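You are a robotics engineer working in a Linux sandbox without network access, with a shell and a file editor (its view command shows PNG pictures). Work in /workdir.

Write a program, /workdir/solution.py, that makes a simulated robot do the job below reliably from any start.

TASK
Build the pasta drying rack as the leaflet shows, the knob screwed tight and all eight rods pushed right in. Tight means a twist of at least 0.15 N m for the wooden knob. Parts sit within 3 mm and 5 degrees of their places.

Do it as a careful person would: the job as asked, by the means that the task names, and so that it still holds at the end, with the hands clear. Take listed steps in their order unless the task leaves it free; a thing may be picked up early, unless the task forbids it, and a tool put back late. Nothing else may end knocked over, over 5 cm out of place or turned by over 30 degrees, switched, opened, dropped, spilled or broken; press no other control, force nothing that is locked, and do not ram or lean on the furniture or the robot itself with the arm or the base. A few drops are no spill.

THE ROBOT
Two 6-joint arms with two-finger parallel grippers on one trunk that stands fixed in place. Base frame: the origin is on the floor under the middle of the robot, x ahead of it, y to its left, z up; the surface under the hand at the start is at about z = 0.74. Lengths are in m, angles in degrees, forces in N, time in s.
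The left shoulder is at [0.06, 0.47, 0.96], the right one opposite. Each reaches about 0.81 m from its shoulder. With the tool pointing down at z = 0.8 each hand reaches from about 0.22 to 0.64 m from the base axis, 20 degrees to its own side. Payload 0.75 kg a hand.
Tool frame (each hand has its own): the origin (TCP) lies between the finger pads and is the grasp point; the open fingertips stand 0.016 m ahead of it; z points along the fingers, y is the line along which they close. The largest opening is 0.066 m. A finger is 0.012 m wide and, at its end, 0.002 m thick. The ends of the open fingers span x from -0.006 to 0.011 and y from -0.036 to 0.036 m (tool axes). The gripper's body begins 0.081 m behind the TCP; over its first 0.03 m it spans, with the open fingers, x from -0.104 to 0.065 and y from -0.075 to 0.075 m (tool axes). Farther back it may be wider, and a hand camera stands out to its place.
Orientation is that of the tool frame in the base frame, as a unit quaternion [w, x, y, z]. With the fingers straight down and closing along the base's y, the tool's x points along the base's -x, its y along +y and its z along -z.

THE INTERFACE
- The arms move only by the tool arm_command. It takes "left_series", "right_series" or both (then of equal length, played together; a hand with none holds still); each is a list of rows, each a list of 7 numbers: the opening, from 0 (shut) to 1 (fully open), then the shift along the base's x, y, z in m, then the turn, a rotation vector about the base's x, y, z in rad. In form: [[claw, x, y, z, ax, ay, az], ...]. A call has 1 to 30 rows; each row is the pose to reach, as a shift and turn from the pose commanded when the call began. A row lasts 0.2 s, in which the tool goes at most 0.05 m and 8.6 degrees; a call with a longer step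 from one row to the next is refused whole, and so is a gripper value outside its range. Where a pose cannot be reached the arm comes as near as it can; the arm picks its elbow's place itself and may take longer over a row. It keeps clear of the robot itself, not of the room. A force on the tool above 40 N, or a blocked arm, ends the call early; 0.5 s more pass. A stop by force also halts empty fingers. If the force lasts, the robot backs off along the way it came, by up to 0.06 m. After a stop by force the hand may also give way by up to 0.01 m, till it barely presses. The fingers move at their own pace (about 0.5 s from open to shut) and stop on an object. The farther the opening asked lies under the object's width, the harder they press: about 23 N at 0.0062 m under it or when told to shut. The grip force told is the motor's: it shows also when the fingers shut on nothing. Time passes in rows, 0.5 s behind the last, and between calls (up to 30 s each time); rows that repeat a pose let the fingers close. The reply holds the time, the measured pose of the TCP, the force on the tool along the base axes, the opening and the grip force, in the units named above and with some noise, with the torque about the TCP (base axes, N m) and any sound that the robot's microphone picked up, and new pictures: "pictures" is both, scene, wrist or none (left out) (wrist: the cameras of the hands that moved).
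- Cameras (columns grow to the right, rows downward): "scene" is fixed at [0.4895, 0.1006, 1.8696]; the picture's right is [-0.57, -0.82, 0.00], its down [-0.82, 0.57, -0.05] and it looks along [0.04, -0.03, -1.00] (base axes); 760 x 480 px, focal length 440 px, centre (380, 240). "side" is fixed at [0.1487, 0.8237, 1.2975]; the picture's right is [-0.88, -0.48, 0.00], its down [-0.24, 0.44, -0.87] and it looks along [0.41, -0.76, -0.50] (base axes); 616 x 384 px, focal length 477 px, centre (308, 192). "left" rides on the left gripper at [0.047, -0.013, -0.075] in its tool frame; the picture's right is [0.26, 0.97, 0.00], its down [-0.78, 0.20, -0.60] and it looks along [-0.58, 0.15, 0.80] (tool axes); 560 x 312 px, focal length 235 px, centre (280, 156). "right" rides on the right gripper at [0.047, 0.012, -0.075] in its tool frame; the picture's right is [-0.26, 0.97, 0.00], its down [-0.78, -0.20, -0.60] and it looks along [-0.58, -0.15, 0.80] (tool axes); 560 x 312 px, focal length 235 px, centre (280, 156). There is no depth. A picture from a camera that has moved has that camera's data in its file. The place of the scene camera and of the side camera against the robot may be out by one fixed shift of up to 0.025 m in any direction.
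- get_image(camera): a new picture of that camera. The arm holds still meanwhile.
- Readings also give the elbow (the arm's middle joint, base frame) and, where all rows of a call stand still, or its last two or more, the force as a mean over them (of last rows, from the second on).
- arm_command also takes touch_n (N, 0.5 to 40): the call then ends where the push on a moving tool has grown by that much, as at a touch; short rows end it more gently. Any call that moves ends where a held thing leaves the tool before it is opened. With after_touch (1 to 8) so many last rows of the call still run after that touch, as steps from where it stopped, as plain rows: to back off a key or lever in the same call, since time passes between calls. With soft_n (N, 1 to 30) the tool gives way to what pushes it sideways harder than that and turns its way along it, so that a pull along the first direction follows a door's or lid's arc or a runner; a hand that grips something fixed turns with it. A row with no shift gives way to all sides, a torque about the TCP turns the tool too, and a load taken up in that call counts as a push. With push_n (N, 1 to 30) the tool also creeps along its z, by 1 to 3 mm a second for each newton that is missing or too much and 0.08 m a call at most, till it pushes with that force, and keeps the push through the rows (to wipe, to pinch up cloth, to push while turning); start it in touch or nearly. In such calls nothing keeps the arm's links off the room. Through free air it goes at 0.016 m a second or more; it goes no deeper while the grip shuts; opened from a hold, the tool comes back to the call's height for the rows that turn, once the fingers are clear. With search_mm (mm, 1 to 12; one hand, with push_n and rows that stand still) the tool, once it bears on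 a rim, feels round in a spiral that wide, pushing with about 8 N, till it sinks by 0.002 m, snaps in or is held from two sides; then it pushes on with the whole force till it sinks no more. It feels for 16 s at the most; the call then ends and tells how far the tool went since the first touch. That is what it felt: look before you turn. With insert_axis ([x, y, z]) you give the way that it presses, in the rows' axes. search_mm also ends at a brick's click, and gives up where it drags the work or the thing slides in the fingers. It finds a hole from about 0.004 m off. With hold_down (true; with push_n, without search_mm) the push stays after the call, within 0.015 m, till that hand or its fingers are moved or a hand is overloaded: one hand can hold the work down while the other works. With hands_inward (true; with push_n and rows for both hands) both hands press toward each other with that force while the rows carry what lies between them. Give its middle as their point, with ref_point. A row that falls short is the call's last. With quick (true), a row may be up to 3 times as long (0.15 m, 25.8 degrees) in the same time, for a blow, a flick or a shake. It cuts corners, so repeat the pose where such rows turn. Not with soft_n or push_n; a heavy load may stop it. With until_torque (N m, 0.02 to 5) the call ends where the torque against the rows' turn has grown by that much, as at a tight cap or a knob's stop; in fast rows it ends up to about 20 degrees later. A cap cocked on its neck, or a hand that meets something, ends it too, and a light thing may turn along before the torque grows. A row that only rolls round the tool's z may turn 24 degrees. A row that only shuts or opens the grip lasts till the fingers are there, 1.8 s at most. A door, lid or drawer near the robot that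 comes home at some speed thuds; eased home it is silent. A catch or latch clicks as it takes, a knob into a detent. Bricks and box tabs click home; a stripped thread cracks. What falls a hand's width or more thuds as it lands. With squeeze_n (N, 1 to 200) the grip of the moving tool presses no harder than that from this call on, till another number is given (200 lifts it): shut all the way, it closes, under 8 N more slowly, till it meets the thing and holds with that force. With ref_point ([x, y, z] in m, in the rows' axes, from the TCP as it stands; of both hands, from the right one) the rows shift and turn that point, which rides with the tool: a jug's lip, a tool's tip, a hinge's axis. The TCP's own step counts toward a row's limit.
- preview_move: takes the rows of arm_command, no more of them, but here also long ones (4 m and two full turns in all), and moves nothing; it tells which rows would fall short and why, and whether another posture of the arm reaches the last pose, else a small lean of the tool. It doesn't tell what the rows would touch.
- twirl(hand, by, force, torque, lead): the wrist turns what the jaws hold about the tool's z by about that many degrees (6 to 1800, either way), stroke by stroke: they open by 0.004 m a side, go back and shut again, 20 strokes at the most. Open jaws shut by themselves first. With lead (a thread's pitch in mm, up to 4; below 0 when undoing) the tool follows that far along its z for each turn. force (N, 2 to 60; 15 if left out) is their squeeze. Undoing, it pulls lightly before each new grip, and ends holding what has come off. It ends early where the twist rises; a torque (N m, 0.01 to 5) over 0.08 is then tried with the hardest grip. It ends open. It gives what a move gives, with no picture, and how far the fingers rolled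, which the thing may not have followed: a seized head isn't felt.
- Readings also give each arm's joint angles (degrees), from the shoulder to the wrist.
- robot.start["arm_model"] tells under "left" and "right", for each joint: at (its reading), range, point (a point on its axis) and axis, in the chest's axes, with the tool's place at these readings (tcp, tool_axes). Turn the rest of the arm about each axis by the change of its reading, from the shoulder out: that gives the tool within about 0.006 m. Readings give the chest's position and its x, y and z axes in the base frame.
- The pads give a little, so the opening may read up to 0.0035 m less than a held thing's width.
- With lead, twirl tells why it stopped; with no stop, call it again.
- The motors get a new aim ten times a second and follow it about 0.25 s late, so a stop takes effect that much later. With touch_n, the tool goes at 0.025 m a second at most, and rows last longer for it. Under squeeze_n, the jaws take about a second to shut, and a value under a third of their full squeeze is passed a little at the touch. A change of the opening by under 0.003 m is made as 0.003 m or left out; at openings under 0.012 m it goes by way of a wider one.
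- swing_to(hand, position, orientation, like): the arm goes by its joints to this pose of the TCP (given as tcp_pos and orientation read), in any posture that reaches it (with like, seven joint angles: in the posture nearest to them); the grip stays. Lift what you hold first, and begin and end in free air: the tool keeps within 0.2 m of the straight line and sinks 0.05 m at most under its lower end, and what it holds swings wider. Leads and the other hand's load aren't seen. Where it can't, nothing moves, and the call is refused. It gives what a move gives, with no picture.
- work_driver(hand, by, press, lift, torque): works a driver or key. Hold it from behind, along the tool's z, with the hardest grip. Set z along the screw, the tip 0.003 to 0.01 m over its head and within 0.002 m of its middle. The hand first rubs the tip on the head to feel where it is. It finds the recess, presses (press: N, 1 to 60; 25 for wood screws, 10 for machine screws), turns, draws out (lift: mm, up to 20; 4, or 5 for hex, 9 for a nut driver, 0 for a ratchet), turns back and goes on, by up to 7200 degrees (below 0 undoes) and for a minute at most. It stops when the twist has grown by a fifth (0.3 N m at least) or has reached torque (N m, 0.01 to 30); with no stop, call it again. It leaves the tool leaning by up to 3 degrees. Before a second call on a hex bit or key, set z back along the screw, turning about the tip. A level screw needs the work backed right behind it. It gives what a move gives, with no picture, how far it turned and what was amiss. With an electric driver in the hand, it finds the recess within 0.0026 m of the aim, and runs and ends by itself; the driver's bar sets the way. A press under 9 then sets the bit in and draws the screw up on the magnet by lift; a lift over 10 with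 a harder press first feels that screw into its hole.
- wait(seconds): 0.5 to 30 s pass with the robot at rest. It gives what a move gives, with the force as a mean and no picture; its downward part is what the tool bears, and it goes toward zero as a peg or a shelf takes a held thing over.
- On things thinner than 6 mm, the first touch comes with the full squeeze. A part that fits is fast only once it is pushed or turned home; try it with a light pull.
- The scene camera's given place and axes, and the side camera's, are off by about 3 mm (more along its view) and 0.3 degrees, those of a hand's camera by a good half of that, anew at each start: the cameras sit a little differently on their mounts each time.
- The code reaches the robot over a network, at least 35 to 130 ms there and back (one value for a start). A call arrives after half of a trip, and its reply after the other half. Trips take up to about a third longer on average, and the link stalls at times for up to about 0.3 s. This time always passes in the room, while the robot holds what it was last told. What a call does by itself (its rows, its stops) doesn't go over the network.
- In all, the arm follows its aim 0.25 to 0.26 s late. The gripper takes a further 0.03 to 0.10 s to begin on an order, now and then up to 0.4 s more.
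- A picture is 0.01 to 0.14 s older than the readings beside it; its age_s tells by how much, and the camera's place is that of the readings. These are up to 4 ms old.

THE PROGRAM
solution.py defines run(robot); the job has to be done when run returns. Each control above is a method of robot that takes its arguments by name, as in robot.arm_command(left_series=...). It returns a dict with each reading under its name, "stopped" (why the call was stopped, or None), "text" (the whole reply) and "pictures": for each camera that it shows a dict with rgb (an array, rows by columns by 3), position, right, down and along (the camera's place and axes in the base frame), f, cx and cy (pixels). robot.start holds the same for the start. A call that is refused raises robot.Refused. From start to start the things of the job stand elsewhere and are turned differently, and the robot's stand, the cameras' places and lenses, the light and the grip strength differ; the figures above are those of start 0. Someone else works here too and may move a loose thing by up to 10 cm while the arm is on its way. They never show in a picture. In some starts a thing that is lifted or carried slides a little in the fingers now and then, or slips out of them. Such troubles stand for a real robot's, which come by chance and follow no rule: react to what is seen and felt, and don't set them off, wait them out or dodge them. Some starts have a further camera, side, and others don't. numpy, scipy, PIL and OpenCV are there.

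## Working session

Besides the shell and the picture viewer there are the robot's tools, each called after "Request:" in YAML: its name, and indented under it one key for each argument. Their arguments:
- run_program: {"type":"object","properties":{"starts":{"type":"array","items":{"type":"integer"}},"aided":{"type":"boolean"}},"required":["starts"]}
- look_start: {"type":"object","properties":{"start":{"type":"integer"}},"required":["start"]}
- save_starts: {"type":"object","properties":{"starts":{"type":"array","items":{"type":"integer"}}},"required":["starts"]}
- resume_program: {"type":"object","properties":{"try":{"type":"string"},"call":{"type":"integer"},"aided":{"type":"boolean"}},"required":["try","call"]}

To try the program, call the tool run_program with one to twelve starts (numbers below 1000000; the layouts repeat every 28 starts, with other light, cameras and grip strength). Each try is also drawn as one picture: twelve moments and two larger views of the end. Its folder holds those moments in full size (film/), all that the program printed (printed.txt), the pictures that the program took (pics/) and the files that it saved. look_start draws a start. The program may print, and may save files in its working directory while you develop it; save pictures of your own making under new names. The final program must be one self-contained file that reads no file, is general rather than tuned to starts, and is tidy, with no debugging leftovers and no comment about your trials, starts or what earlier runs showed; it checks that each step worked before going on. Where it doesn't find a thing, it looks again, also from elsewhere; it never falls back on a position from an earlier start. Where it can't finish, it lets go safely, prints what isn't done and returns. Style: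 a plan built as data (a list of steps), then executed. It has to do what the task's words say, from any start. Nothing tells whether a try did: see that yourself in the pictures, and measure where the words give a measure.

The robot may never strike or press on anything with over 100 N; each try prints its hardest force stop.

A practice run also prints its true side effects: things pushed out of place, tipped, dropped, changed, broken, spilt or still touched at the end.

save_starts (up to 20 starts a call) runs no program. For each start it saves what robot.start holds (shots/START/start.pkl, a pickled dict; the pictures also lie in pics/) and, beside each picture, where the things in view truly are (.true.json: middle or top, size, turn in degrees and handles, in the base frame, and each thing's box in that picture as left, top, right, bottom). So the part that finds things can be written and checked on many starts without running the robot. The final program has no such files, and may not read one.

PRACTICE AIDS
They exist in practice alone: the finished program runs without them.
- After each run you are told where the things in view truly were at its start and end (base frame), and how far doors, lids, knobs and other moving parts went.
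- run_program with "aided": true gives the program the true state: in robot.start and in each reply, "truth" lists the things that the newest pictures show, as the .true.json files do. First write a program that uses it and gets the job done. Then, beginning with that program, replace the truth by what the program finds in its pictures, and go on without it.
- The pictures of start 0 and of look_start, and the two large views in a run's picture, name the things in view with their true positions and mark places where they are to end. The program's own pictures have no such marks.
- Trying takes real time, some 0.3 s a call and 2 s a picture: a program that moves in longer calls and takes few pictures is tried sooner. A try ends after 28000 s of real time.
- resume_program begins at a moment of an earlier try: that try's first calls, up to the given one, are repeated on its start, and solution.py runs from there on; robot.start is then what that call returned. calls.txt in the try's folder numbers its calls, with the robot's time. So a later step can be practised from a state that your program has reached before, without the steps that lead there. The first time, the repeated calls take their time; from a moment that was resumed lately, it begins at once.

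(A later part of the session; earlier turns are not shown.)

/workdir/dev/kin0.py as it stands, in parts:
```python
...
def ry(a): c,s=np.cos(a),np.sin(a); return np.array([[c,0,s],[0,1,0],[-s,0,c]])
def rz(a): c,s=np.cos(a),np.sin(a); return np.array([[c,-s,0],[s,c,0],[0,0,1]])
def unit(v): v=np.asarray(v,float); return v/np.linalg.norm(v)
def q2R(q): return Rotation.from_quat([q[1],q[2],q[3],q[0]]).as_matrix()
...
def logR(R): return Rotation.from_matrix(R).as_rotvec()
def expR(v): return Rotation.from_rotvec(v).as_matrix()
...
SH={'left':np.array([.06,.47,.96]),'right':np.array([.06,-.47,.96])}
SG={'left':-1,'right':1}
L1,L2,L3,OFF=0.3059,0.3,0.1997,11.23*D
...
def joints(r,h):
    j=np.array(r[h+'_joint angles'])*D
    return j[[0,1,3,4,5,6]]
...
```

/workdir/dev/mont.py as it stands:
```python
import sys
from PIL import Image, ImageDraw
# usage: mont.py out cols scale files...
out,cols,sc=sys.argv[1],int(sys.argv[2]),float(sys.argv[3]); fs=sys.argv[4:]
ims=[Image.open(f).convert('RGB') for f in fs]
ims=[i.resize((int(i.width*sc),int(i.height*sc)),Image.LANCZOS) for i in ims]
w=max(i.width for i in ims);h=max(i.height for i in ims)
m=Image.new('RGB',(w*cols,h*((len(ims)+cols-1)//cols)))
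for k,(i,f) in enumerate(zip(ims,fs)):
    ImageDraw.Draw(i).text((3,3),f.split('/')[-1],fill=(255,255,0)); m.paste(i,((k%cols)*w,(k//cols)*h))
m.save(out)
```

Request:
run_program:
  starts: [0,23,26]
  aided: true

```text
start 0: the program ran to its end; ended at 156 s after 168 calls; force stops 0; side effects: none; picture: runs/006_start0/film.png
truly, at the start (base frame, m): marble foot middle [0.481, 0.09, 0.752], turned 59.0 degrees; square post middle [0.815, 0.269, 0.886], turned -117.0 degrees; pale hub middle [0.668, 0.109, 0.753], turned -173.0 degrees; green spacer middle [0.557, -0.363, 0.751], turned 119.0 degrees; dark hub middle [0.697, 0.429, 0.753], turned -40.0 degrees; rod middle [0.529, 0.435, 0.76], turned -93.0 degrees; rod middle [0.527, 0.395, 0.76], turned -93.0 degrees; rod middle [0.525, 0.355, 0.76], turned -93.0 degrees; rod middle [0.523, 0.315, 0.76], turned -93.0 degrees; rod middle [0.559, -0.163, 0.76], turned -113.0 degrees; rod middle [0.544, -0.2, 0.76], turned -113.0 degrees; rod middle [0.528, -0.237, 0.76], turned -113.0 degrees; rod middle [0.513, -0.273, 0.76], turned -113.0 degrees; wooden knob middle [0.766, -0.37, 0.755], turned -179.0 degrees; rod rest middle [0.536, -0.218, 0.749], turned -113.0 degrees; rod rest middle [0.526, 0.375, 0.749], turned -93.0 degrees
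truly, at the end (base frame, m): marble foot middle [0.481, 0.09, 0.752], turned 59.0 degrees; square post middle [0.815, 0.269, 0.886], turned -117.0 degrees; pale hub middle [0.668, 0.109, 0.753], turned -173.0 degrees; green spacer middle [0.557, -0.363, 0.751], turned 119.0 degrees; dark hub middle [0.697, 0.429, 0.753], turned -40.0 degrees; rod middle [0.529, 0.435, 0.76], turned -93.0 degrees; rod middle [0.527, 0.395, 0.76], turned -93.0 degrees; rod middle [0.525, 0.355, 0.76], turned -93.0 degrees; rod middle [0.523, 0.315, 0.76], turned -93.0 degrees; rod middle [0.559, -0.163, 0.76], turned -113.0 degrees; rod middle [0.544, -0.2, 0.76], turned -113.0 degrees; rod middle [0.528, -0.237, 0.76], turned -113.0 degrees; rod middle [0.513, -0.273, 0.76], turned -113.0 degrees; wooden knob middle [0.766, -0.37, 0.755], turned -179.0 degrees; rod rest middle [0.526, 0.375, 0.749], turned -93.0 degrees; rod rest middle [0.536, -0.218, 0.749], turned -113.0 degrees
9] M [-0.11, -0.2, -0.05] op 0.066 0.0 q [ 39.  45.  53.  -7.  89. -67.] None
132 swing left t 124.6 p [0.4328 0.1862 0.8536] err mm [ -3.4   1.5 -19. ] deg [ 1.7  1.7 -0.5] F [10.6, -7.9, -2.6] M [0.15, 0.16, -0.07] op 0.066 0.0 q [ 33.  24.  99.  13.  46. -43.] None
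135 swing left t 127.0 p [0.4438 0.1889 0.8673] err mm [-3.8  2.4 -6. ] deg [ 0.6  0.3 -0.4] F [-7.2, 2.9, 0.8] M [0.04, -0.16, 0.0] op 0.066 0.0 q [ 25.  25. 100.  38.  50. -20.] None
138 swing left t 129.2 p [0.4308 0.1942 0.9317] err mm [  0.5  -0.3 -18.3] deg [ 1.2  1.4 -0.4] F [10.6, -4.5, -1.7] M [0.07, -0.17, 0.09] op 0.066 0.2 q [ 22.  17. 101.  43.  58.  -8.] None
141 swing left t 131.9 p [0.5132 0.1947 0.8812] err mm [-5.5  0.3 -7.9] deg [ 0.9  0.8 -0.4] F [-10.7, 2.7, 2.4] M [0.2, -0.11, 0.1] op 0.066 0.1 q [11. 38. 95. 84. 65. 25.] None
144 swing left t 135.5 p [0.4348 0.0883 0.8763] err mm [-2.6  3.6 -7.3] deg [0.5 1.  0.1] F [-11.4, 12.5, -0.9] M [-0.19, -0.13, -0.02] op 0.066 0.2 q [46. 40. 65. -3. 73. 32.] None
147 swing left t 137.6 p [0.4526 0.0774 0.8621] err mm [-1.8  1.9 -8.8] deg [ 0.9  0.7 -0.4] F [4.8, -4.7, 1.9] M [0.17, 0.07, -0.05] op 0.066 0.0 q [43. 40. 69.  5. 62. 47.] None
150 swing left t 139.7 p [0.4164 0.0702 0.8494] err mm [ -2.1   3.6 -24.7] deg [ 2.1  2.1 -0. ] F [11.9, -11.3, -1.4] M [0.12, 0.14, 0.04] op 0.066 0.1 q [47. 37. 76.  4. 58. 59.] None
153 swing left t 142.5 p [0.4701 0.1917 0.9465] err mm [ -0.8  -0.6 -20.1] deg [ 1.2  1.8 -0.6] F [12.3, -4.2, -0.7] M [0.05, 0.11, -0.15] op 0.066 0.0 q [20. 18. 98. 48. 53. 84.] None
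156 swing left t 145.3 p [0.4961 0.1179 0.8754] err mm [-2.4  3.2 -7.9] deg [ 0.7  1.1 -0.1] F [-13.1, 10.5, -1.2] M [-0.14, -0.14, -0.01] op 0.066 0.1 q [ 38.  41.  64.   3.  67. 126.] None
159 swing left t 147.5 p [0.4844 0.0952 0.8933] err mm [-2.1  3.3 -8.6] deg [ 0.7  0.6 -0.1] F [-14.6, 12.4, -2.9] M [-0.14, -0.12, -0.03] op 0.066 0.0 q [ 41.  42.  57.   2.  74. 150.] None
162 swing left t 149.8 p [0.4785 0.1202 0.9468] err mm [ -0.9  -0.9 -24.6] deg [ 2.   2.2 -0.5] F [12.4, -10.6, 1.1] M [0.11, 0.2, -0.03] op 0.066 0.1 q [ 39.  28.  74.   2.  60. 156.] None
165 swing left t 152.6 p [0.3962 0.0545 0.8741] err mm [  0.4   2.4 -12.3] deg [1.2 1.  0.5] F [3.8, -7.1, 0.9] M [0.12, 0.08, 0.14] op 0.066 0.2 q [ 59.  27.  96. -40.  35. 168.] None
168 swing left t 156.5 p [0.302  0.4493 1.0474] err mm [ 2.  -0.7 -2.6] deg [-0.   0.6  0.1] F [6.4, -2.2, 4.7] M [-0.02, -0.13, 0.01] op 0.066 0.0 q [ 10. -48. 139.  -8.  51.  14.] None

start 23: the program ran to its end; ended at 134 s after 137 calls; force stops 0; side effects: none; picture: runs/006_start23/film.png
truly, at the start (base frame, m): marble foot middle [0.45, 0.012, 0.752], turned 103.0 degrees; square post middle [0.651, 0.288, 0.886], turned -78.0 degrees; pale hub middle [0.678, -0.143, 0.753], turned -133.0 degrees; green spacer middle [0.547, -0.187, 0.751], turned 98.0 degrees; dark hub middle [0.637, 0.054, 0.753], turned 122.0 degrees; rod middle [0.509, 0.388, 0.76], turned -118.0 degrees; rod middle [0.491, 0.352, 0.76], turned -118.0 degrees; rod middle [0.472, 0.317, 0.76], turned -118.0 degrees; rod middle [0.453, 0.281, 0.76], turned -118.0 degrees; rod middle [0.398, -0.135, 0.76], turned -110.0 degrees; rod middle [0.384, -0.172, 0.76], turned -110.0 degrees; rod middle [0.371, -0.21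, 0.76], turned -110.0 degrees; rod middle [0.357, -0.248, 0.76], turned -110.0 degrees; wooden knob middle [0.601, -0.346, 0.755], turned 19.0 degrees; rod rest middle [0.377, -0.191, 0.749], turned -110.0 degrees; rod rest middle [0.481, 0.334, 0.749], turned -118.0 degrees
truly, at the end (base frame, m): marble foot middle [0.45, 0.012, 0.752], turned 103.0 degrees; square post middle [0.651, 0.288, 0.886], turned -78.0 degrees; pale hub middle [0.678, -0.143, 0.753], turned -133.0 degrees; green spacer middle [0.547, -0.187, 0.751], turned 98.0 degrees; dark hub middle [0.637, 0.054, 0.753], turned 122.0 degrees; rod middle [0.509, 0.388, 0.76], turned -118.0 degrees; rod middle [0.491, 0.352, 0.76], turned -118.0 degrees; rod middle [0.472, 0.317, 0.76], turned -118.0 degrees; rod middle [0.453, 0.281, 0.76], turned -118.0 degrees; rod middle [0.398, -0.135, 0.76], turned -110.0 degrees; rod middle [0.384, -0.172, 0.76], turned -110.0 degrees; rod middle [0.371, -0.21, 0.76], turned -110.0 degrees; rod middle [0.357, -0.248, 0.76], turned -110.0 degrees; wooden knob middle [0.601, -0.346, 0.755], turned 19.0 degrees; rod rest middle [0.481, 0.334, 0.749], turned -118.0 degrees; rod rest middle [0.377, -0.191, 0.749], turned -110.0 degrees
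.6] M [-0.1, -0.16, -0.02] op 0.0659 0.0 q [ 53.  39.  61.  -1.  82. -23.] None
101 swing left t 98.4 p [0.2822 0.1315 0.8648] err mm [ -0.9   3.4 -14. ] deg [ 1.9  1.2 -0.4] F [5.2, -7.3, -3.0] M [0.21, 0.09, -0.07] op 0.0659 0.1 q [ 56.  11. 117.   2.  37. -15.] None
104 swing left t 100.8 p [0.3158 0.0932 0.9207] err mm [-3.5  2.3 -5.9] deg [ 0.4  0.4 -0.5] F [-5.9, 7.9, -1.3] M [-0.22, -0.01, -0.01] op 0.0659 0.0 q [56. 17. 95. -1. 59.  4.] None
107 swing left t 103.4 p [0.3497 0.0346 0.9042] err mm [-0.2  4.1 -7.3] deg [ 0.6  0.2 -0.2] F [-8.5, 12.4, -1.8] M [-0.12, -0.17, -0.01] op 0.0659 0.1 q [56. 40. 59.  1. 85. 10.] None
110 swing left t 106.3 p [0.2737 0.0647 0.8905] err mm [  0.1   2.9 -17.3] deg [2.3 1.2 0.2] F [4.6, -8.9, -1.9] M [0.16, 0.06, 0.06] op 0.0659 0.2 q [ 66.  15. 108. -14.  38.  36.] None
113 swing left t 109.7 p [0.4039 0.0072 0.8668] err mm [-2.6  1.6 -8.2] deg [ 0.9  0.6 -0.3] F [-12.6, 16.4, -0.9] M [-0.12, -0.21, -0.03] op 0.0659 0.1 q [53. 59. 30.  2. 94. 47.] None
116 swing left t 112.9 p [0.3459 0.088  0.8962] err mm [ -1.9   1.1 -19.4] deg [ 2.1  1.6 -0.3] F [6.9, -8.6, -1.5] M [0.2, 0.1, -0.06] op 0.0659 0.0 q [50. 20. 96. 10. 51. 48.] None
119 swing left t 116.2 p [0.4745 0.1299 0.903 ] err mm [-3.2  0.4 -6.7] deg [ 0.8  0.5 -0.1] F [-5.3, 1.8, 3.5] M [0.17, -0.11, 0.11] op 0.0659 0.1 q [20. 36. 92. 80. 66. 57.] None
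122 swing left t 118.2 p [0.4912 0.1393 0.9119] err mm [-3.8 -0.2 -7.2] deg [ 0.5  0.5 -0.3] F [-10.0, 2.4, 2.1] M [0.02, -0.06, 0.21] op 0.0659 0.1 q [18. 37. 88. 78. 67. 63.] None
125 swing left t 121.6 p [0.425  0.0154 0.8863] err mm [-2.3  4.4 -8.6] deg [0.7 1.1 0.1] F [-8.4, 11.2, -0.2] M [0.15, 0.18, -0.03] op 0.0659 0.0 q [ 50.  42.  59.   4.  66. 127.] None
128 swing left t 124.0 p [0.4504 0.0115 0.8925] err mm [-2.8  1.  -9.3] deg [ 0.6  0.6 -0.6] F [-13.1, 15.1, -2.2] M [-0.15, -0.11, 0.0] op 0.0659 0.0 q [ 49.  54.  35.   2.  84. 151.] None
131 swing left t 126.9 p [ 0.3493 -0.0265  0.8718] err mm [ -0.7   4.2 -27. ] deg [2.6 1.5 0.6] F [4.7, -13.7, -3.1] M [0.11, 0.07, 0.17] op 0.0659 0.0 q [ 73.  41.  75. -51.  58. 166.] None
134 swing left t 129.8 p [0.4657 0.0124 0.8769] err mm [-2.3  1.5 -9.1] deg [ 1.   0.3 -0.2] F [-13.5, 14.6, -2.3] M [-0.11, -0.18, -0.04] op 0.0659 0.1 q [ 50.  58.  32.  -4.  83. 167.] None
137 swing left t 133.8 p [0.3003 0.4495 1.0465] err mm [ 0.3 -0.5 -3.5] deg [0.1 1.2 0. ] F [4.9, -2.2, 3.7] M [0.09, 0.19, 0.04] op 0.0659 0.0 q [ 10. -48. 138.  -8.  52.  13.] None

start 26: the program ran to its end; ended at 140 s after 137 calls; force stops 0; side effects: none; picture: runs/006_start26/film.png
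truly, at the start (base frame, m): marble foot middle [0.413, 0.031, 0.752], turned -73.0 degrees; square post middle [0.681, 0.244, 0.886], turned -55.0 degrees; pale hub middle [0.623, 0.013, 0.753], turned 111.0 degrees; green spacer middle [0.572, -0.116, 0.751], turned 68.0 degrees; dark hub middle [0.777, 0.401, 0.753], turned -60.0 degrees; rod middle [0.421, 0.317, 0.76], turned -97.0 degrees; rod middle [0.416, 0.278, 0.76], turned -97.0 degrees; rod middle [0.412, 0.238, 0.76], turned -97.0 degrees; rod middle [0.407, 0.198, 0.76], turned -97.0 degrees; rod middle [0.458, -0.198, 0.76], turned -82.0 degrees; rod middle [0.464, -0.237, 0.76], turned -82.0 degrees; rod middle [0.469, -0.277, 0.76], turned -82.0 degrees; rod middle [0.474, -0.317, 0.76], turned -82.0 degrees; wooden knob middle [0.49, -0.478, 0.755], turned 171.0 degrees; rod rest middle [0.466, -0.257, 0.749], turned -82.0 degrees; rod rest middle [0.414, 0.258, 0.749], turned -97.0 degrees
truly, at the end (base frame, m): marble foot middle [0.413, 0.031, 0.752], turned -73.0 degrees; square post middle [0.681, 0.244, 0.886], turned -55.0 degrees; pale hub middle [0.623, 0.013, 0.753], turned 111.0 degrees; green spacer middle [0.572, -0.116, 0.751], turned 68.0 degrees; dark hub middle [0.777, 0.401, 0.753], turned -60.0 degrees; rod middle [0.421, 0.317, 0.76], turned -97.0 degrees; rod middle [0.416, 0.278, 0.76], turned -97.0 degrees; rod middle [0.412, 0.238, 0.76], turned -97.0 degrees; rod middle [0.407, 0.198, 0.76], turned -97.0 degrees; rod middle [0.458, -0.198, 0.76], turned -82.0 degrees; rod middle [0.464, -0.237, 0.76], turned -82.0 degrees; rod middle [0.469, -0.277, 0.76], turned -82.0 degrees; rod middle [0.474, -0.317, 0.76], turned -82.0 degrees; wooden knob middle [0.49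, -0.478, 0.755], turned 171.0 degrees; rod rest middle [0.414, 0.258, 0.749], turned -97.0 degrees; rod rest middle [0.466, -0.257, 0.749], turned -82.0 degrees
0.26, -0.1, 0.01] op 0.066 0.0 q [ 55.  30.  76.  -1.  76. -22.] None
101 swing left t 102.7 p [0.341  0.0509 0.8598] err mm [ -3.3   3.  -22.9] deg [ 2.3  1.6 -0.4] F [6.9, -11.6, -3.1] M [0.18, 0.1, -0.1] op 0.066 0.1 q [ 52.  28.  91.  14.  48. -22.] None
104 swing left t 105.1 p [0.285  0.1125 0.9103] err mm [  1.   -0.2 -16.4] deg [1.5 1.3 0. ] F [6.1, -9.1, -1.6] M [-0.22, -0.1, -0.01] op 0.066 0.0 q [ 58.  13. 103.  -1.  57.   5.] None
107 swing left t 107.5 p [0.2932 0.0912 0.9176] err mm [-1.9  4.1 -5. ] deg [ 0.8  0.3 -0. ] F [-5.2, 8.9, -1.0] M [-0.19, -0.08, 0.01] op 0.066 0.2 q [59. 18. 93. -1. 65. 16.] None
110 swing left t 109.8 p [0.3446 0.0758 0.893 ] err mm [-2.8  2.7 -5.8] deg [ 0.7  0.2 -0.4] F [-7.7, 11.0, -2.1] M [-0.16, -0.18, -0.03] op 0.066 0.0 q [54. 31. 77.  0. 73. 26.] None
113 swing left t 112.5 p [0.2383 0.0877 0.8932] err mm [ -0.1   2.5 -15.1] deg [2.3 0.9 0.3] F [4.1, -9.7, -1.3] M [0.22, 0.09, 0.11] op 0.066 0.1 q [ 69.   9. 116. -16.  36.  40.] None
116 swing left t 116.5 p [0.4396 0.1482 0.9036] err mm [-4.7  0.9 -6.3] deg [ 0.8  0.4 -0.5] F [-8.7, 2.5, 3.0] M [0.2, -0.14, 0.1] op 0.066 0.1 q [ 19.  32. 101.  80.  67.  52.] None
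119 swing left t 120.2 p [0.2856 0.0245 0.8736] err mm [ -2.4   5.4 -12.1] deg [1.5 0.8 0.2] F [-3.4, 6.9, -0.9] M [0.2, 0.12, 0.07] op 0.066 0.1 q [66. 32. 80. -7. 64. 52.] None
122 swing left t 123.8 p [0.332  0.0762 0.9526] err mm [ -0.8  -1.8 -17. ] deg [ 1.9  1.  -0.4] F [4.7, -8.5, -3.6] M [0.01, 0.07, -0.24] op 0.066 0.0 q [ 63.   6. 124.  76. -20. 104.] None
125 swing left t 127.4 p [0.3863 0.0324 0.8881] err mm [-3.5  2.4 -6.7] deg [ 0.6  0.6 -0.3] F [-9.0, 10.8, -0.5] M [-0.23, -0.06, 0.05] op 0.066 0.0 q [ 52.  34.  74.   4.  59. 127.] None
128 swing left t 129.8 p [ 0.3685 -0.0165  0.9197] err mm [-1.2  2.7 -8.1] deg [ 0.8  0.9 -0.2] F [-9.7, 16.6, -3.3] M [-0.2, -0.02, -0.07] op 0.066 0.1 q [ 60.  44.  49.  -7.  80. 129.] None
131 swing left t 132.8 p [ 0.3115 -0.0048  0.8745] err mm [ -0.2   4.  -24.2] deg [2.6 0.8 0.4] F [3.1, -12.7, -4.5] M [0.11, 0.03, 0.19] op 0.066 0.1 q [ 76.  35.  87. -54.  56. 172.] None
134 swing left t 136.1 p [0.4423 0.0584 0.8583] err mm [ -7.2   5.9 -32. ] deg [ 2.8  2.8 -0.5] F [-0.2, 0.2, -5.1] M [0.18, 0.15, -0.03] op 0.066 0.2 q [ 45.  33.  85.  10.  37. 173.] None
137 swing left t 140.1 p [0.3011 0.4486 1.0466] err mm [ 1.1 -1.4 -3.4] deg [-0.2  0.8 -0.2] F [6.5, -1.6, 3.2] M [-0.14, -0.13, 0.03] op 0.066 0.1 q [ 10. -48. 139.  -8.  51.  13.] None
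```

```bash
cd /workdir
sed -n 2,32p runs/006_start0/printed.txt | cut -c1-105; P=runs/006_start23/pics; python3 dev/mont.py pics/m1.png 4 0.7 $(ls $P/*_right.png | sed -n '2~3p') $(ls $P/*_left.png | sed -n '2~3p')
```

```text
2 swing right t 3.7 p [ 0.5182 -0.0547  0.9896] err mm [ -1.8  -4.7 -10.4] deg [-0.7  1.5 -0.5] F [-8.0, 
3 move right t 4.5 p [ 0.5189 -0.0537  0.9904] err mm [-1.1 -3.7 -9.6] deg [-1.   0.7 -0.3] F [-6.8, -7.6
4 move right t 5.3 p [ 0.5189 -0.0535  0.9905] err mm [-1.1 -3.5 -9.5] deg [-1.   0.7 -0.2] F [-5.9, -7.1
5 move right t 6.0 p [ 0.519  -0.0534  0.9905] err mm [-1.  -3.4 -9.5] deg [-1.   0.7 -0.2] F [-5.5, -6.8
6 move right t 6.8 p [ 0.519  -0.0532  0.9906] err mm [-1.  -3.2 -9.4] deg [-1.   0.7 -0.2] F [-4.5, -6.0
7 move right t 7.6 p [ 0.5191 -0.053   0.9906] err mm [-0.9 -3.  -9.4] deg [-1.   0.7 -0.2] F [-5.1, -5.5
8 move right t 8.3 p [ 0.5191 -0.0528  0.9907] err mm [-0.9 -2.8 -9.3] deg [-0.9  0.8 -0.2] F [-5.1, -6.4
9 move right t 9.1 p [ 0.5191 -0.0529  0.9897] err mm [ -1.4  -2.9 -10.3] deg [-1.   0.8 -0.2] F [-7.0, -
10 move right t 9.9 p [ 0.5192 -0.0526  0.9894] err mm [ -1.8  -2.6 -10.6] deg [-1.   0.8 -0.2] F [-7.9, 
11 move right t 10.6 p [ 0.5199 -0.0519  0.9909] err mm [-1.6 -1.9 -9.1] deg [-0.8  0.7 -0.3] F [-8.1, -9
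12 move right t 11.4 p [ 0.52   -0.0517  0.991 ] err mm [-2.  -1.7 -9. ] deg [-0.8  0.7 -0.3] F [-8.1, -8
13 move right t 12.2 p [ 0.52   -0.0514  0.9913] err mm [-2.5 -1.4 -8.7] deg [-0.7  0.7 -0.2] F [-8.7, -8
14 move right t 13.0 p [ 0.5203 -0.0511  0.9915] err mm [-2.7 -1.1 -8.5] deg [-0.7  0.7 -0.2] F [-8.8, -8
15 move right t 13.7 p [ 0.5206 -0.0507  0.9911] err mm [-2.9 -0.7 -8.9] deg [-0.7  0.7 -0.1] F [-10.2, -
16 move right t 14.5 p [ 0.5213 -0.0502  0.9907] err mm [-2.7 -0.2 -9.3] deg [-0.7  0.7 -0.1] F [-9.0, -7
17 move right t 15.3 p [ 0.5221 -0.0494  0.9912] err mm [-1.9  0.1 -8.8] deg [-0.7  0.7 -0.1] F [-10.0, -
18 move right t 16.1 p [ 0.5225 -0.0494  0.992 ] err mm [-1.5 -0.4 -8. ] deg [-0.8  0.6 -0.1] F [-8.9, -1
19 move right t 16.9 p [ 0.5226 -0.0493  0.9921] err mm [-1.4 -0.8 -7.9] deg [-0.8  0.6 -0.1] F [-8.7, -9
20 move right t 17.6 p [ 0.5227 -0.0493  0.9922] err mm [-1.3 -1.3 -7.8] deg [-0.8  0.6 -0.1] F [-8.6, -9
21 move right t 18.4 p [ 0.5229 -0.049   0.991 ] err mm [-1.1 -1.5 -9. ] deg [-0.8  0.7 -0.1] F [-7.5, -9
22 move right t 19.1 p [ 0.5229 -0.0489  0.9911] err mm [-1.1 -1.9 -8.9] deg [-0.8  0.7 -0.1] F [-7.0, -7
23 move right t 19.9 p [ 0.523  -0.0488  0.991 ] err mm [-1.  -2.3 -9. ] deg [-0.7  0.6 -0.2] F [-7.1, -8
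24 move right t 20.7 p [ 0.523  -0.0486  0.991 ] err mm [-1.  -2.6 -9. ] deg [-0.7  0.6 -0.2] F [-7.2, -9
25 move right t 21.4 p [ 0.5229 -0.0487  0.9908] err mm [-1.1 -2.7 -8.7] deg [-0.7  0.6 -0.2] F [-8.8, -8
26 move right t 22.2 p [ 0.523  -0.0486  0.9909] err mm [-1.  -2.6 -8.1] deg [-0.7  0.6 -0.2] F [-7.8, -9
27 move right t 23.0 p [ 0.5232 -0.0484  0.9898] err mm [-0.8 -2.4 -8.7] deg [-0.8  0.7 -0.1] F [-6.5, -7
28 move right t 23.8 p [ 0.5232 -0.0482  0.9893] err mm [-0.8 -2.2 -8.7] deg [-0.8  0.7 -0.1] F [-4.7, -6
29 move right t 24.5 p [ 0.5235 -0.048   0.9895] err mm [-0.5 -2.  -8. ] deg [-0.7  0.5 -0.1] F [0.3, -1.
30 move right t 25.3 p [ 0.5237 -0.048   0.9895] err mm [-0.3 -2.  -7.5] deg [-0.7  0.6 -0.2] F [-1.8, -1
31 move right t 26.1 p [ 0.5237 -0.048   0.9893] err mm [-0.3 -2.  -7.2] deg [-0.6  0.6 -0.2] F [-2.4, -3
32 move right t 26.8 p [ 0.5237 -0.0478  0.9893] err mm [-0.3 -1.8 -6.7] deg [-0.6  0.6 -0.2] F [-2.3, -2
```

View /workdir/pics/m1.png

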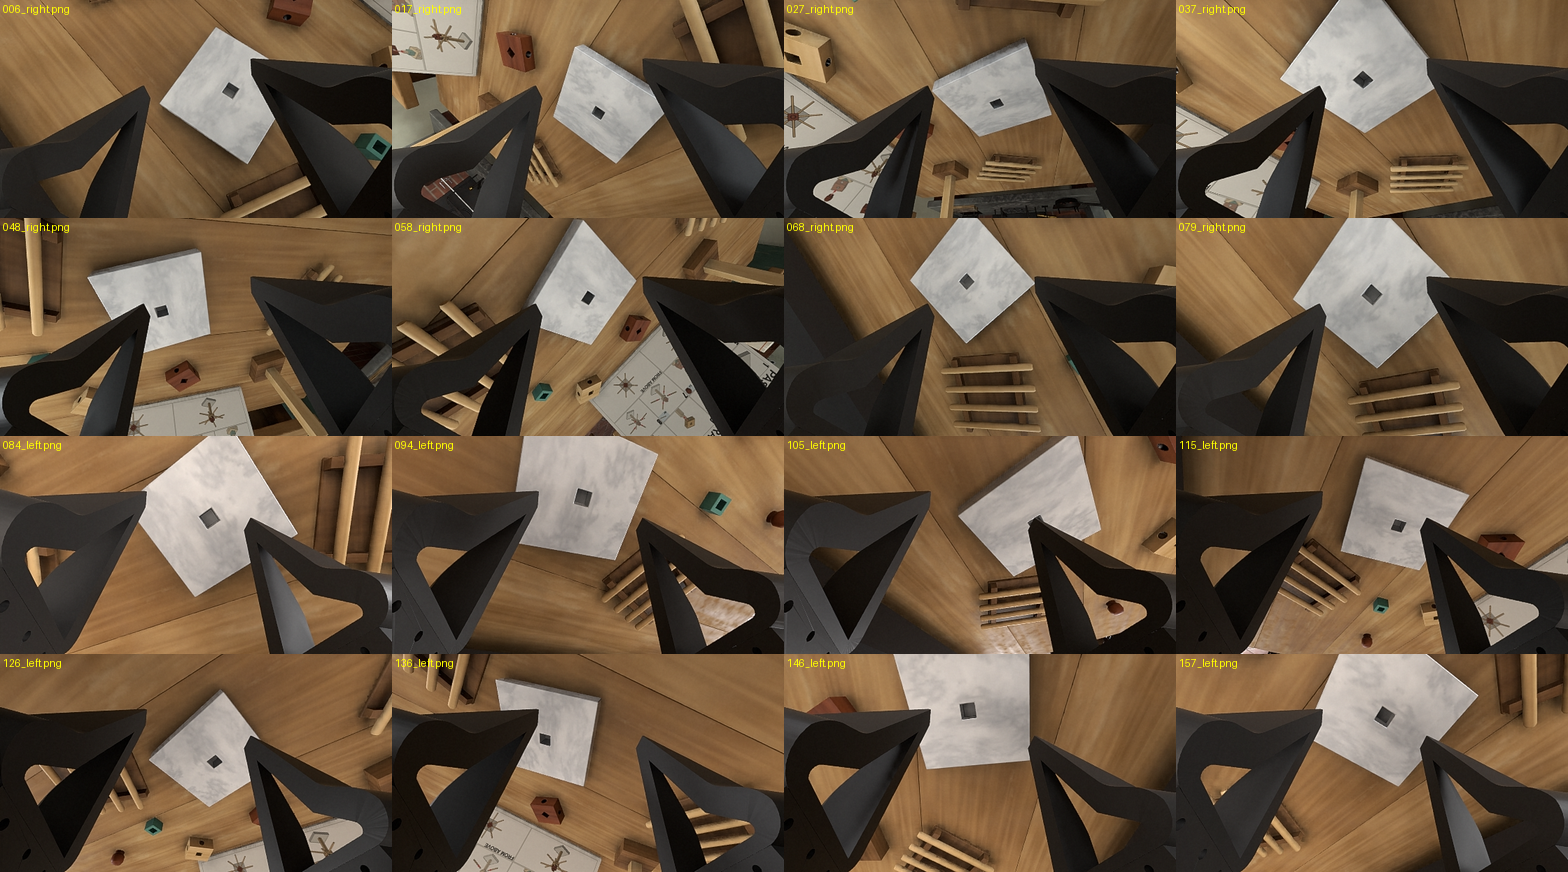

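```bash
cd /workdir && cat > dev/v0.py <<'E'
import sys; sys.path.insert(0,'/workdir/dev')
from kin0 import *
import cv2
def seg(a,b,n1,n2): return (np.array(a,float),np.array(b,float),np.array(n1,float),np.array(n2,float))
def box_edges(hx,hy,z0,z1):
    E=[];C=[(hx,hy),(-hx,hy),(-hx,-hy),(hx,-hy)];N=[(0,1,0),(-1,0,0),(0,-1,0),(1,0,0)]
    for i in range(4):
        a,b=C[i],C[(i+1)%4]
        E+=[seg((*a,z1),(*b,z1),N[i],(0,0,1)),seg((*a,z0),(*b,z0),N[i],(0,0,-1)),seg((*a,z0),(*a,z1),N[i],N[i-1])]
    return E
def loop(P,n): return [seg(P[i],P[(i+1)%len(P)],n,n) for i in range(len(P))]
def sq(h,z,a=0): return [rz(a+i*np.pi/2)@np.array([h,h,z]) for i in range(4)]
def samples(E,p,R,c,f,px=4):
    X=[];T=[];I=[]
    cl=R.T@(c-p)
    for k,(a,b,n1,n2) in enumerate(E):
        v=unit(cl-a)
        if v@n1<.0 and v@n2<.0: continue
        n=int(max(1,np.linalg.norm(np.cross(b-a,v))*f/np.linalg.norm(cl-(a+b)/2)/px))
        for t in (np.arange(n)+.5)/n: X.append(a+(b-a)*t);T.append(unit(b-a));I.append(k)
    return np.array(X)@R.T+p,np.array(T)@R.T,np.array(I)
def proj(X,c,Rc,pic):
    Y=(X-c)@Rc; return Y[:,:2]/np.maximum(Y[:,2:],1e-3)*pic['f']+[pic['cx']-.5,pic['cy']-.5]
def camof(pic):
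    M=np.array([pic['right'],pic['down'],pic['along']]).T;U,_,V=np.linalg.svd(M); return np.array(pic['position'],float),U@V
def profile(img,uv,n,r):
    s=np.arange(-r-1,r+1.01,.5); t=np.stack([-n[:,1],n[:,0]],1)
    acc=0
    for k in (-1.5,0,1.5):
        P=(uv[:,None]+n[:,None]*s[None,:,None]+k*t[:,None]).astype(np.float32)
        acc=acc+cv2.remap(img,P[...,0],P[...,1],cv2.INTER_LINEAR,borderMode=cv2.BORDER_REPLICATE)/3
    g=np.linalg.norm(acc[:,2:]-acc[:,:-2],axis=2); return s[1:-1],g
def peaks(img,uv,n,r):
    s,g=profile(img,uv,n,r)
    pk=(g[:,1:-1]>=g[:,:-2])&(g[:,1:-1]>g[:,2:])
    sc=g[:,1:-1]*pk*np.exp(-.5*(s[1:-1]/(r*.6))**2); k=sc.argmax(1)+1; i=np.arange(len(k))
    a,b,c=g[i,k-1],g[i,k],g[i,k+1]
    return s[k]+.25*(a-c)/np.minimum(a-2*b+c,-1e-6),b*(sc.max(1)>0)
E
cat > dev/cal0.py <<'E'
from v0 import *
FOOT=box_edges(.075,.075,-.012,.012)+loop(sq(.0095,.012),(0,0,1))
HUB=box_edges(.03,.03,-.013,.013)
out={}
for s in (0,23,26):
    log=pickle.load(open(f'runs/006_start{s}/log.pkl','rb'))
    T={t['name']:t for t in log[0][2]['truth']}
    Fp=np.array(T['marble foot']['centre']);FR=rz(T['marble foot']['yaw']*D)
    for h in ('right','left'):
        L=[(log[i-1][2],l[2]['pictures'][h]) for i,l in enumerate(log) if l[0]=='get_image' and h in l[2]['pictures']]
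        st=np.array([p['rgb'] for _,p in L]).astype(float)
        sat=np.percentile(st[...,0]-st[...,2],80,axis=0); br=np.percentile(st[...,0],50,axis=0)
        mask=cv2.dilate(((sat<22)&(br<120)).astype(np.uint8),np.ones((9,9)))
        res=[];vis=[]
        for r,pic in L:
            rgb=pic['rgb'];img=cv2.GaussianBlur(rgb.astype(np.float32),(0,0),.7)
            c,Rc=camof(pic);c0,R0=c.copy(),Rc.copy()
            wm=cv2.GaussianBlur((((img[...,2]>.75*img[...,0])&(img[...,0]>110))*200).astype(np.float32),(0,0),1)
            wm=np.dstack([wm]*3)
            for it,rad in enumerate([30,20,12,8,5,4,3,2,2,2]):
                X,Tn,I=samples(FOOT if it>3 else loop(sq(.075,.012),(0,0,1)),Fp,FR,c,235)
                uv=proj(X,c,Rc,pic);t=proj(X+Tn*1e-4,c,Rc,pic)-uv;t/=np.linalg.norm(t,axis=1)[:,None];n=np.stack([t[:,1],-t[:,0]],1)
                d,g=peaks(img if it>3 else wm,uv,n,rad)
                ok=g>4
                for w in (uv,uv+n*d[:,None]):
                    ok&=(w[:,0]>2)&(w[:,0]<557)&(w[:,1]>2)&(w[:,1]<309)
                    ok&=mask[np.clip(w[:,1],0,311).astype(int),np.clip(w[:,0],0,559).astype(int)]==0
                J=np.stack([((proj(X,c+e[:3]*1e-6,expR(e[3:]*1e-6)@Rc,pic)-uv)*n).sum(1)/1e-6 for e in np.eye(6)],1)[ok];d=d[ok]
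                x=np.zeros(6);P=np.diag([1/.01**2]*3+[1/.06**2]*3);x0=np.r_[c-c0,logR(Rc@R0.T)]
                for k in range(8):
                    w=1/(1+((d-J@x)/(rad/5))**2)**2/(rad/4)**2
                    H=J.T@(J*w[:,None])+P; x=np.linalg.solve(H,J.T@(w*d)-P@x0)
                c=c+x[:3];Rc=expR(x[3:])@Rc
            p,R=np.array(r[h+'_tcp_pos']),q2R(r[h+'_orientation'])
            Rt=Rc@R0.T@R;pt=c+Rc@R0.T@(p-c0)
            sd=np.sqrt(np.diag(np.linalg.inv(H)))
            res.append(dict(q=joints(r,h),p=p,R=R,c0=c0,R0=R0,c=c,Rc=Rc,H=H-P,mad=np.median(np.abs(d-J@x)),F=r[h+'_ft_force'],M=r[h+'_moment'],Fp=Fp))
            if s==23: print(h,np.round(joints(r,h)/D),np.round((pt-p)*1e3,1),np.round(logR(Rt@R.T)/D,1),'tool',np.round(logR(R.T@Rt)/D,1),ok.sum(),'%.2f'%res[-1]['mad'],np.round(sd[3:].max()/D,2))
            v=rgb.copy()
            for u in uv[ok]: cv2.circle(v,tuple(np.round(u).astype(int)),0,(255,0,0))
            vis.append(v)
        out[s,h]=res
pickle.dump(out,open('dev/cal0.pkl','wb'))
E
python3 dev/cal0.py
```

```text
right [  57.   25.   97.  -30.   16. -156.] [-8.9 11.4  6.7] [ 1.3 -1.3  2.2] tool [ 1.   2.2 -1.6] 147 0.11 0.37
right [  41.   33.   67.   10.   67. -137.] [-5.  20.5  6.8] [-3.4 -3.6  0.4] tool [-3.1  3.6 -1.6] 110 0.16 0.34
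right [  44.   38.   70.    2.   58. -107.] [-5.5 16.7  3.8] [-2.  -3.7  0.2] tool [ 0.1  4.1 -1.2] 127 0.16 0.23
right [ 44.  26.  90. -14.  38. -85.] [-3.5 26.5 11. ] [-3.7 -2.3  2.5] tool [-0.6  2.7 -4.2] 117 0.14 0.28
right [ 48.  27.  72.  -8.  67. -77.] [-3.7 22.   6.1] [-2.5 -2.8  1.2] tool [ 0.9  3.3 -2.1] 134 0.14 0.41
right [ 46.  38.  57.  -1.  83. -67.] [-1.3 18.6  3.7] [-2.4 -2.4  1. ] tool [ 1.3  3.2 -1.1] 140 0.25 0.37
right [ 38.  30.  80.  10.  62. -54.] [ 8.2 17.5 -1.4] [-1.6 -1.1  3.3] tool [ 0.5  1.5 -3.5] 121 0.37 0.27
right [ 50.  27.  80.   4.  70. -45.] [-3.7 15.2  0. ] [-1.1 -3.2  0.7] tool [ 3.1  1.3 -1. ] 158 0.15 0.21
right [ 48.  31.  81.   4.  63. -26.] [-5.3 15.3  3.7] [-2.  -3.3  0.5] tool [ 3.6  0.9 -0.8] 161 0.19 0.22
right [ 50.  44.  58.   2.  74. -23.] [-2.1  6.2  1.1] [ 0.6 -2.6  0.8] tool [ 2.2 -1.3 -1. ] 133 0.07 0.16
right [ 57.  14. 108.  -2.  42.  12.] [-4.7  7.9  4. ] [ 0.8 -2.   1.4] tool [ 0.5 -1.9 -1.7] 133 0.12 0.19
right [42. 30. 82. 34. 55. 21.] [ 5.2  6.2 -0.2] [-0.6 -0.5  0.3] tool [ 0.7 -0.2 -0.4] 141 0.10 0.29
right [54. 40. 57. 12. 74. 33.] [-3.9  6.2  1.3] [ 0.7 -2.5  0.4] tool [ 0.1 -2.4 -1.1] 142 0.05 0.34
right [50. 41. 65.  9. 61. 58.] [0.8 9.7 2.1] [-0.4 -1.1  0.2] tool [ 0.2 -1.  -0.5] 134 0.14 0.26
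right [53. 37. 58.  9. 74. 66.] [-4.3  6.4  2. ] [ 0.8 -2.5  0.4] tool [-1.3 -2.1 -1. ] 144 0.05 0.29
right [58. 22. 97. -3. 31. 82.] [-7.4  8.7  4.6] [ 1.  -2.2  1.5] tool [-2.  -0.8 -1.9] 143 0.07 0.21
right [55. 32. 66.  9. 62. 84.] [-5.1  6.7  2.8] [ 0.9 -2.6  0.6] tool [-2.  -1.4 -1.3] 120 0.04 0.29
right [51. 46. 44.  5. 75. 93.] [-4.3  7.3  2.5] [ 0.6 -2.5  0.4] tool [-2.1 -1.3 -0.9] 110 0.04 0.37
right [ 36.  45.  48.  25.  73. 141.] [-2.1  7.   0.9] [-0.5 -2.4 -0. ] tool [-2.2  0.2 -1.1] 114 0.06 0.31
right [ 64.  18. 109. -48.  25. 145.] [-12.2  12.4   3.5] [ 1.1 -1.1  2.6] tool [-1.9  1.4 -1.8] 126 0.09 0.22
right [ 34.  24. 115. -77. -41. 148.] [-11.4  13.5  -3.9] [ 0.6 -0.4  2.9] tool [-0.2  2.5 -1.6] 149 0.17 0.2
right [ 46.  52.  44.  11.  70. 156.] [-3.1  8.   2.2] [ 0.2 -2.5  0.4] tool [-2.   1.1 -1.2] 125 0.08 0.23
left [  55.   42.   66.  -22.   54. -156.] [-3.1  2.1  6.1] [-1.6  0.7  2. ] tool [-0.7 -0.  -2.5] 130 0.04 0.24
left [  46.   41.   64.    3.   55. -152.] [-2.4  2.7  5.9] [-1.1  1.   2. ] tool [-0.7 -0.2 -2.4] 136 0.06 0.19
left [  78.   28.  103.  -74.   45. -144.] [-4.2  2.2  6.1] [-2.   1.3  1.6] tool [-0.6  0.  -2.8] 150 0.09 0.17
left [  53.   41.   63.  -12.   62. -108.] [-3.4  1.6  6. ] [-1.4  0.6  2. ] tool [-0.6 -0.6 -2.4] 114 0.05 0.23
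left [ 56.  13. 113. -43.  32. -95.] [-3.6  2.6  5.4] [-1.8  0.9  1.8] tool [-0.5 -0.4 -2.6] 132 0.12 0.22
left [ 60.  11. 116. -98.  19. -83.] [-1.6  2.7  6.8] [-1.4  2.   1.2] tool [-0.4 -0.6 -2.6] 159 0.17 0.35
left [ 49.  30.  85.  -3.  59. -79.] [-3.1  0.7  6.4] [-0.9  0.3  2.3] tool [-0.2 -0.6 -2.4] 141 0.06 0.18
left [ 34.  28.  84.  24.  59. -62.] [-1.7  1.4  6.6] [-0.4  0.9  2.1] tool [ 0.  -0.5 -2.3] 145 0.05 0.18
left [ 59.  21.  99. -35.  48. -29.] [-3.8  0.8  5.2] [-1.7  0.5  1.9] tool [ 0.2 -0.6 -2.5] 159 0.11 0.19
left [ 53.  39.  61.  -1.  82. -23.] [-2.1 -0.1  6.6] [-0.7  0.2  2.1] tool [ 0.4 -0.6 -2.1] 185 0.12 0.19
left [ 56.  11. 117.   2.  37. -14.] [-3.2  0.9  7.7] [-0.5  0.8  2.3] tool [ 0.3 -0.1 -2.5] 101 0.15 0.21
left [56. 17. 94. -1. 60.  5.] [-2.8 -0.1  7.6] [-0.5  0.5  2.2] tool [ 0.3 -0.  -2.3] 134 0.08 0.2
left [56. 41. 58.  1. 85. 10.] [-2.4 -1.1  6.8] [-0.2  0.   2.2] tool [ 0.3 -0.1 -2.1] 143 0.07 0.31
left [ 66.  14. 108. -14.  37.  36.] [12.4  8.4  2.3] [-2.8  1.9  0.5] tool [ 2.9 -0.4 -1.7] 120 0.26 0.22
left [53. 60. 30.  2. 94. 47.] [-1.6 -1.2  6.6] [-0.1  0.2  2.1] tool [ 0.2  0.2 -2.1] 179 0.11 0.19
left [50. 20. 96. 10. 51. 48.] [-1.3  0.4  6.8] [-0.3  0.8  2.2] tool [ 0.2  0.2 -2.4] 160 0.08 0.19
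left [20. 36. 92. 80. 66. 57.] [1.2 4.4 4.5] [0.  2.  0.7] tool [-0.1  0.2 -2.1] 156 0.11 0.2
left [18. 37. 88. 78. 67. 63.] [1.5 4.7 4.6] [0.  2.1 0.6] tool [-0.2  0.2 -2.1] 160 0.10 0.18
left [ 50.  43.  59.   3.  66. 127.] [-1.   1.   6.9] [-0.4  0.9  2.1] tool [-0.4  0.3 -2.3] 96 0.04 0.26
left [ 49.  54.  35.   2.  84. 151.] [-0.8  1.   6.8] [-0.5  0.8  2. ] tool [-0.7  0.3 -2.1] 100 0.05 0.25
left [ 73.  41.  76. -51.  58. 166.] [2.9 2.6 7.9] [-2.2  2.2  1.7] tool [-1.8  1.2 -2.8] 118 0.11 0.21
left [ 50.  58.  31.  -3.  84. 167.] [-1.3  1.3  6.6] [-0.8  0.8  2.1] tool [-0.8  0.2 -2.2] 113 0.05 0.21
```

```bash
cd /workdir && cat > dev/cal1.py <<'E'
from v0 import *
from scipy.optimize import least_squares
np.set_printoptions(precision=2,suppress=True,linewidth=200)
out=pickle.load(open('dev/cal0.pkl','rb'))
def frames(h,q):
    s=SG[h]; R1=rz(s*q[0]); e=SH[h]+R1@ry(q[1]+OFF)[:,2]*L1
    R3=R1@ry(q[1]+q[2]); w=e+R3[:,2]*L2; R4=R3@rz(s*q[3]); R=R4@ry(q[4])@rz(s*q[5])
    return np.array([SH[h],SH[h],e,w,w,w]),np.array([s*R1[:,2],R1[:,1],R1[:,1],s*R3[:,2],R4[:,1],s*R[:,2]]),R
def grav(h,q):
    P,A,R=frames(h,q);g=np.array([0,0,-9.81])
    ms=[(0.8,(P[1]*.3+P[2]*.7),2),(0.7,(P[2]+P[3])/2,3),(0.9,P[3]+R@[-.01,0,.09],6)]
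    t=np.zeros(6)
    for m,c,n in ms:
        for j in range(n): t[j]+=np.cross(c-P[j],m*g)@A[j]
    return t
def basis(h,r,mode):
    P,A,R=frames(h,r['q']); J=np.array([np.r_[np.cross(A[j],r['c0']-P[j]),A[j]] for j in range(6)]).T
    t=grav(h,r['q'])
    cols=[J*D]; sg=[2]*6
    Z=np.zeros((3,3))
    cols+=[np.block([[R*1e-3,Z],[Z,R*D]])]; sg+=[2]*3+[.2]*3
    cols+=[np.array([[1e-3,0,0,0,0,0],[0,1e-3,0,0,0,0],np.r_[np.cross([0,0,D],r['c0']-r['Fp']),0,0,D]]).T]; sg+=[.3]*3
    if mode>0: cols+=[(J*t*D)[:,1:]]; sg+=[.2,.3,1,1,1]
    if mode>1: cols+=[(J*np.tanh(t/.02)*D)[:,3:]]; sg+=[.5]*3
    return np.hstack(cols),np.array(sg)
for (s,h),res in out.items():
  for mode in (0,1,2):
    Bs=[basis(h,r,mode)[0] for r in res]; sg=basis(h,res[0],mode)[1]
    Y=[np.r_[r['c']-r['c0'],logR(r['Rc']@r['R0'].T)] for r in res]
    W=[np.linalg.inv(np.linalg.inv(r['H'])*.3+np.diag([.0002**2]*3+[(.05*D)**2]*3)) for r in res]
    w=np.array([1/(1+(r['mad']/.08)**4) for r in res])
    for it in range(30):
        H=np.diag(1/sg**2)+sum(a*B.T@M@B for a,B,M in zip(w,Bs,W)); x=np.linalg.solve(H,sum(a*B.T@M@y for a,B,M,y in zip(w,Bs,W,Y)))
        chi=np.array([(y-B@x)@M@(y-B@x) for B,M,y in zip(Bs,W,Y)])
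        w=1/(1+chi/30)**2
    print(s,h,mode,'chi',np.sort(chi)[[3,7,11,15,19]].round(0),x[:6],x[6:9],x[9:12],x[15:])
E
python3 dev/cal1.py
```

```text
0 right 0 chi [   5. 1780. 2190. 3991. 9251.] [ 0.96  0.55 -0.33 -3.44  0.24 -1.02] [ 2.34  0.31 -1.8 ] [-0.01  0.   -0.01] []
0 right 1 chi [   4. 1396. 2208. 4079. 9546.] [ 0.81  1.81 -0.29 -3.08  0.03 -1.4 ] [ 3.1  -0.15 -2.49] [ 0.11 -0.14 -0.01] [-0.12 -0.08 -0.4   0.56 -0.15]
0 right 2 chi [ 115.  822. 1115. 2109. 4847.] [ 0.97  4.27 -2.   -3.04  0.81 -1.65] [-1.28 -1.25 -2.4 ] [-0.14 -0.37 -0.01] [-0.27 -0.14 -0.16 -0.84 -0.23  0.29  0.04 -0.3 ]
0 left 0 chi [  8.  10.  17.  24. 336.] [-2.05 -0.54  0.61  5.04 -0.4  -0.58] [-1.14  1.54 -0.18] [-0.05  0.01 -0.  ] []
0 left 1 chi [  7.  10.  11.  29. 321.] [-2.06 -1.03  0.88  5.04 -0.4  -0.57] [-1.14  1.6   0.46] [-0.03 -0.02 -0.  ] [ 0.04 -0.04  0.25  0.24  0.05]
0 left 2 chi [  7.  10.  11.  28. 318.] [-2.06 -1.06  0.79  5.03 -0.36 -0.56] [-1.19  1.61  0.41] [-0.03 -0.01  0.  ] [ 0.05 -0.01  0.07  0.4  -0.4   0.05 -0.09  0.02]
23 right 0 chi [   5.    9.  650. 1108. 2089.] [ 1.25 -0.1   0.05 -1.74 -1.77  0.18] [ 1.43 -0.85 -0.8 ] [-0.14 -0.09  0.02] []
23 right 1 chi [   3.    7.  654. 1171. 2292.] [ 1.23 -0.59  0.16 -1.68 -1.81  0.01] [ 1.24 -0.89  0.04] [-0.11 -0.05  0.02] [ 0.03  0.04  0.56 -0.05  0.09]
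23 right 2 chi [   3.    7.  651. 1170. 2300.] [ 1.23 -0.58  0.16 -1.68 -1.7   0.  ] [ 1.22 -0.89  0.01] [-0.11 -0.04  0.02] [ 0.03  0.04  0.52 -0.06 -0.2   0.   -0.11  0.04]
23 left 0 chi [ 2.  3.  5. 11. 43.] [ 0.03 -0.14 -0.06  0.42  0.07  2.33] [-0.13 -1.45 -4.93] [-0.19 -0.12 -0.01] []
23 left 1 chi [ 2.  3.  4. 12. 36.] [ 0.02 -0.42 -0.14  0.44  0.05  2.29] [-0.19 -1.39 -4.62] [-0.18 -0.1  -0.01] [0.02 0.06 0.29 0.03 0.17]
23 left 2 chi [ 2.  2.  5. 11. 35.] [ 0.02 -0.41 -0.18  0.45  0.04  2.29] [-0.17 -1.38 -4.65] [-0.18 -0.09 -0.01] [ 0.02  0.07  0.41  0.    0.16 -0.04  0.01 -0.  ]
26 right 0 chi [ 222. 1077. 1761. 2312. 9062.] [-0.74  3.84 -5.97 -0.13  4.38  3.3 ] [-3.47 -1.58 -4.01] [0.12 0.2  0.04] []
26 right 1 chi [ 105.  460.  732. 1527. 3238.] [ 0.54  6.52 -3.15 -2.21  1.93  4.72] [-3.51 -1.71  1.01] [-0.03 -0.15  0.05] [-0.5  -0.08 -0.14  0.38 -0.21]
26 right 2 chi [  24.  509.  855. 1884. 3955.] [ 0.37  5.97 -1.82 -1.89  2.2   3.85] [-2.37 -2.33 -0.3 ] [ 0.01 -0.11  0.05] [-0.41 -0.44 -0.77  0.21 -0.08  0.11 -0.27 -1.01]
26 left 0 chi [   9.   12.   45.  425. 4027.] [-0.54 -0.2   0.31  0.18  0.62 -2.05] [ 2.36  0.81 -2.51] [ 0.06 -0.09  0.01] []
26 left 1 chi [   8.   16.   43.  433. 4050.] [-0.52  0.04  0.19  0.12  0.63 -2.  ] [ 2.44  0.76 -2.85] [ 0.04 -0.1   0.01] [-0.02  0.01 -0.34 -0.01 -0.09]
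26 left 2 chi [   7.   16.   43.  434. 4055.] [-0.52  0.05  0.17  0.12  0.63 -1.99] [ 2.45  0.75 -2.86] [ 0.04 -0.11  0.01] [-0.02  0.02 -0.35  0.03  0.03 -0.   -0.01 -0.02]
```

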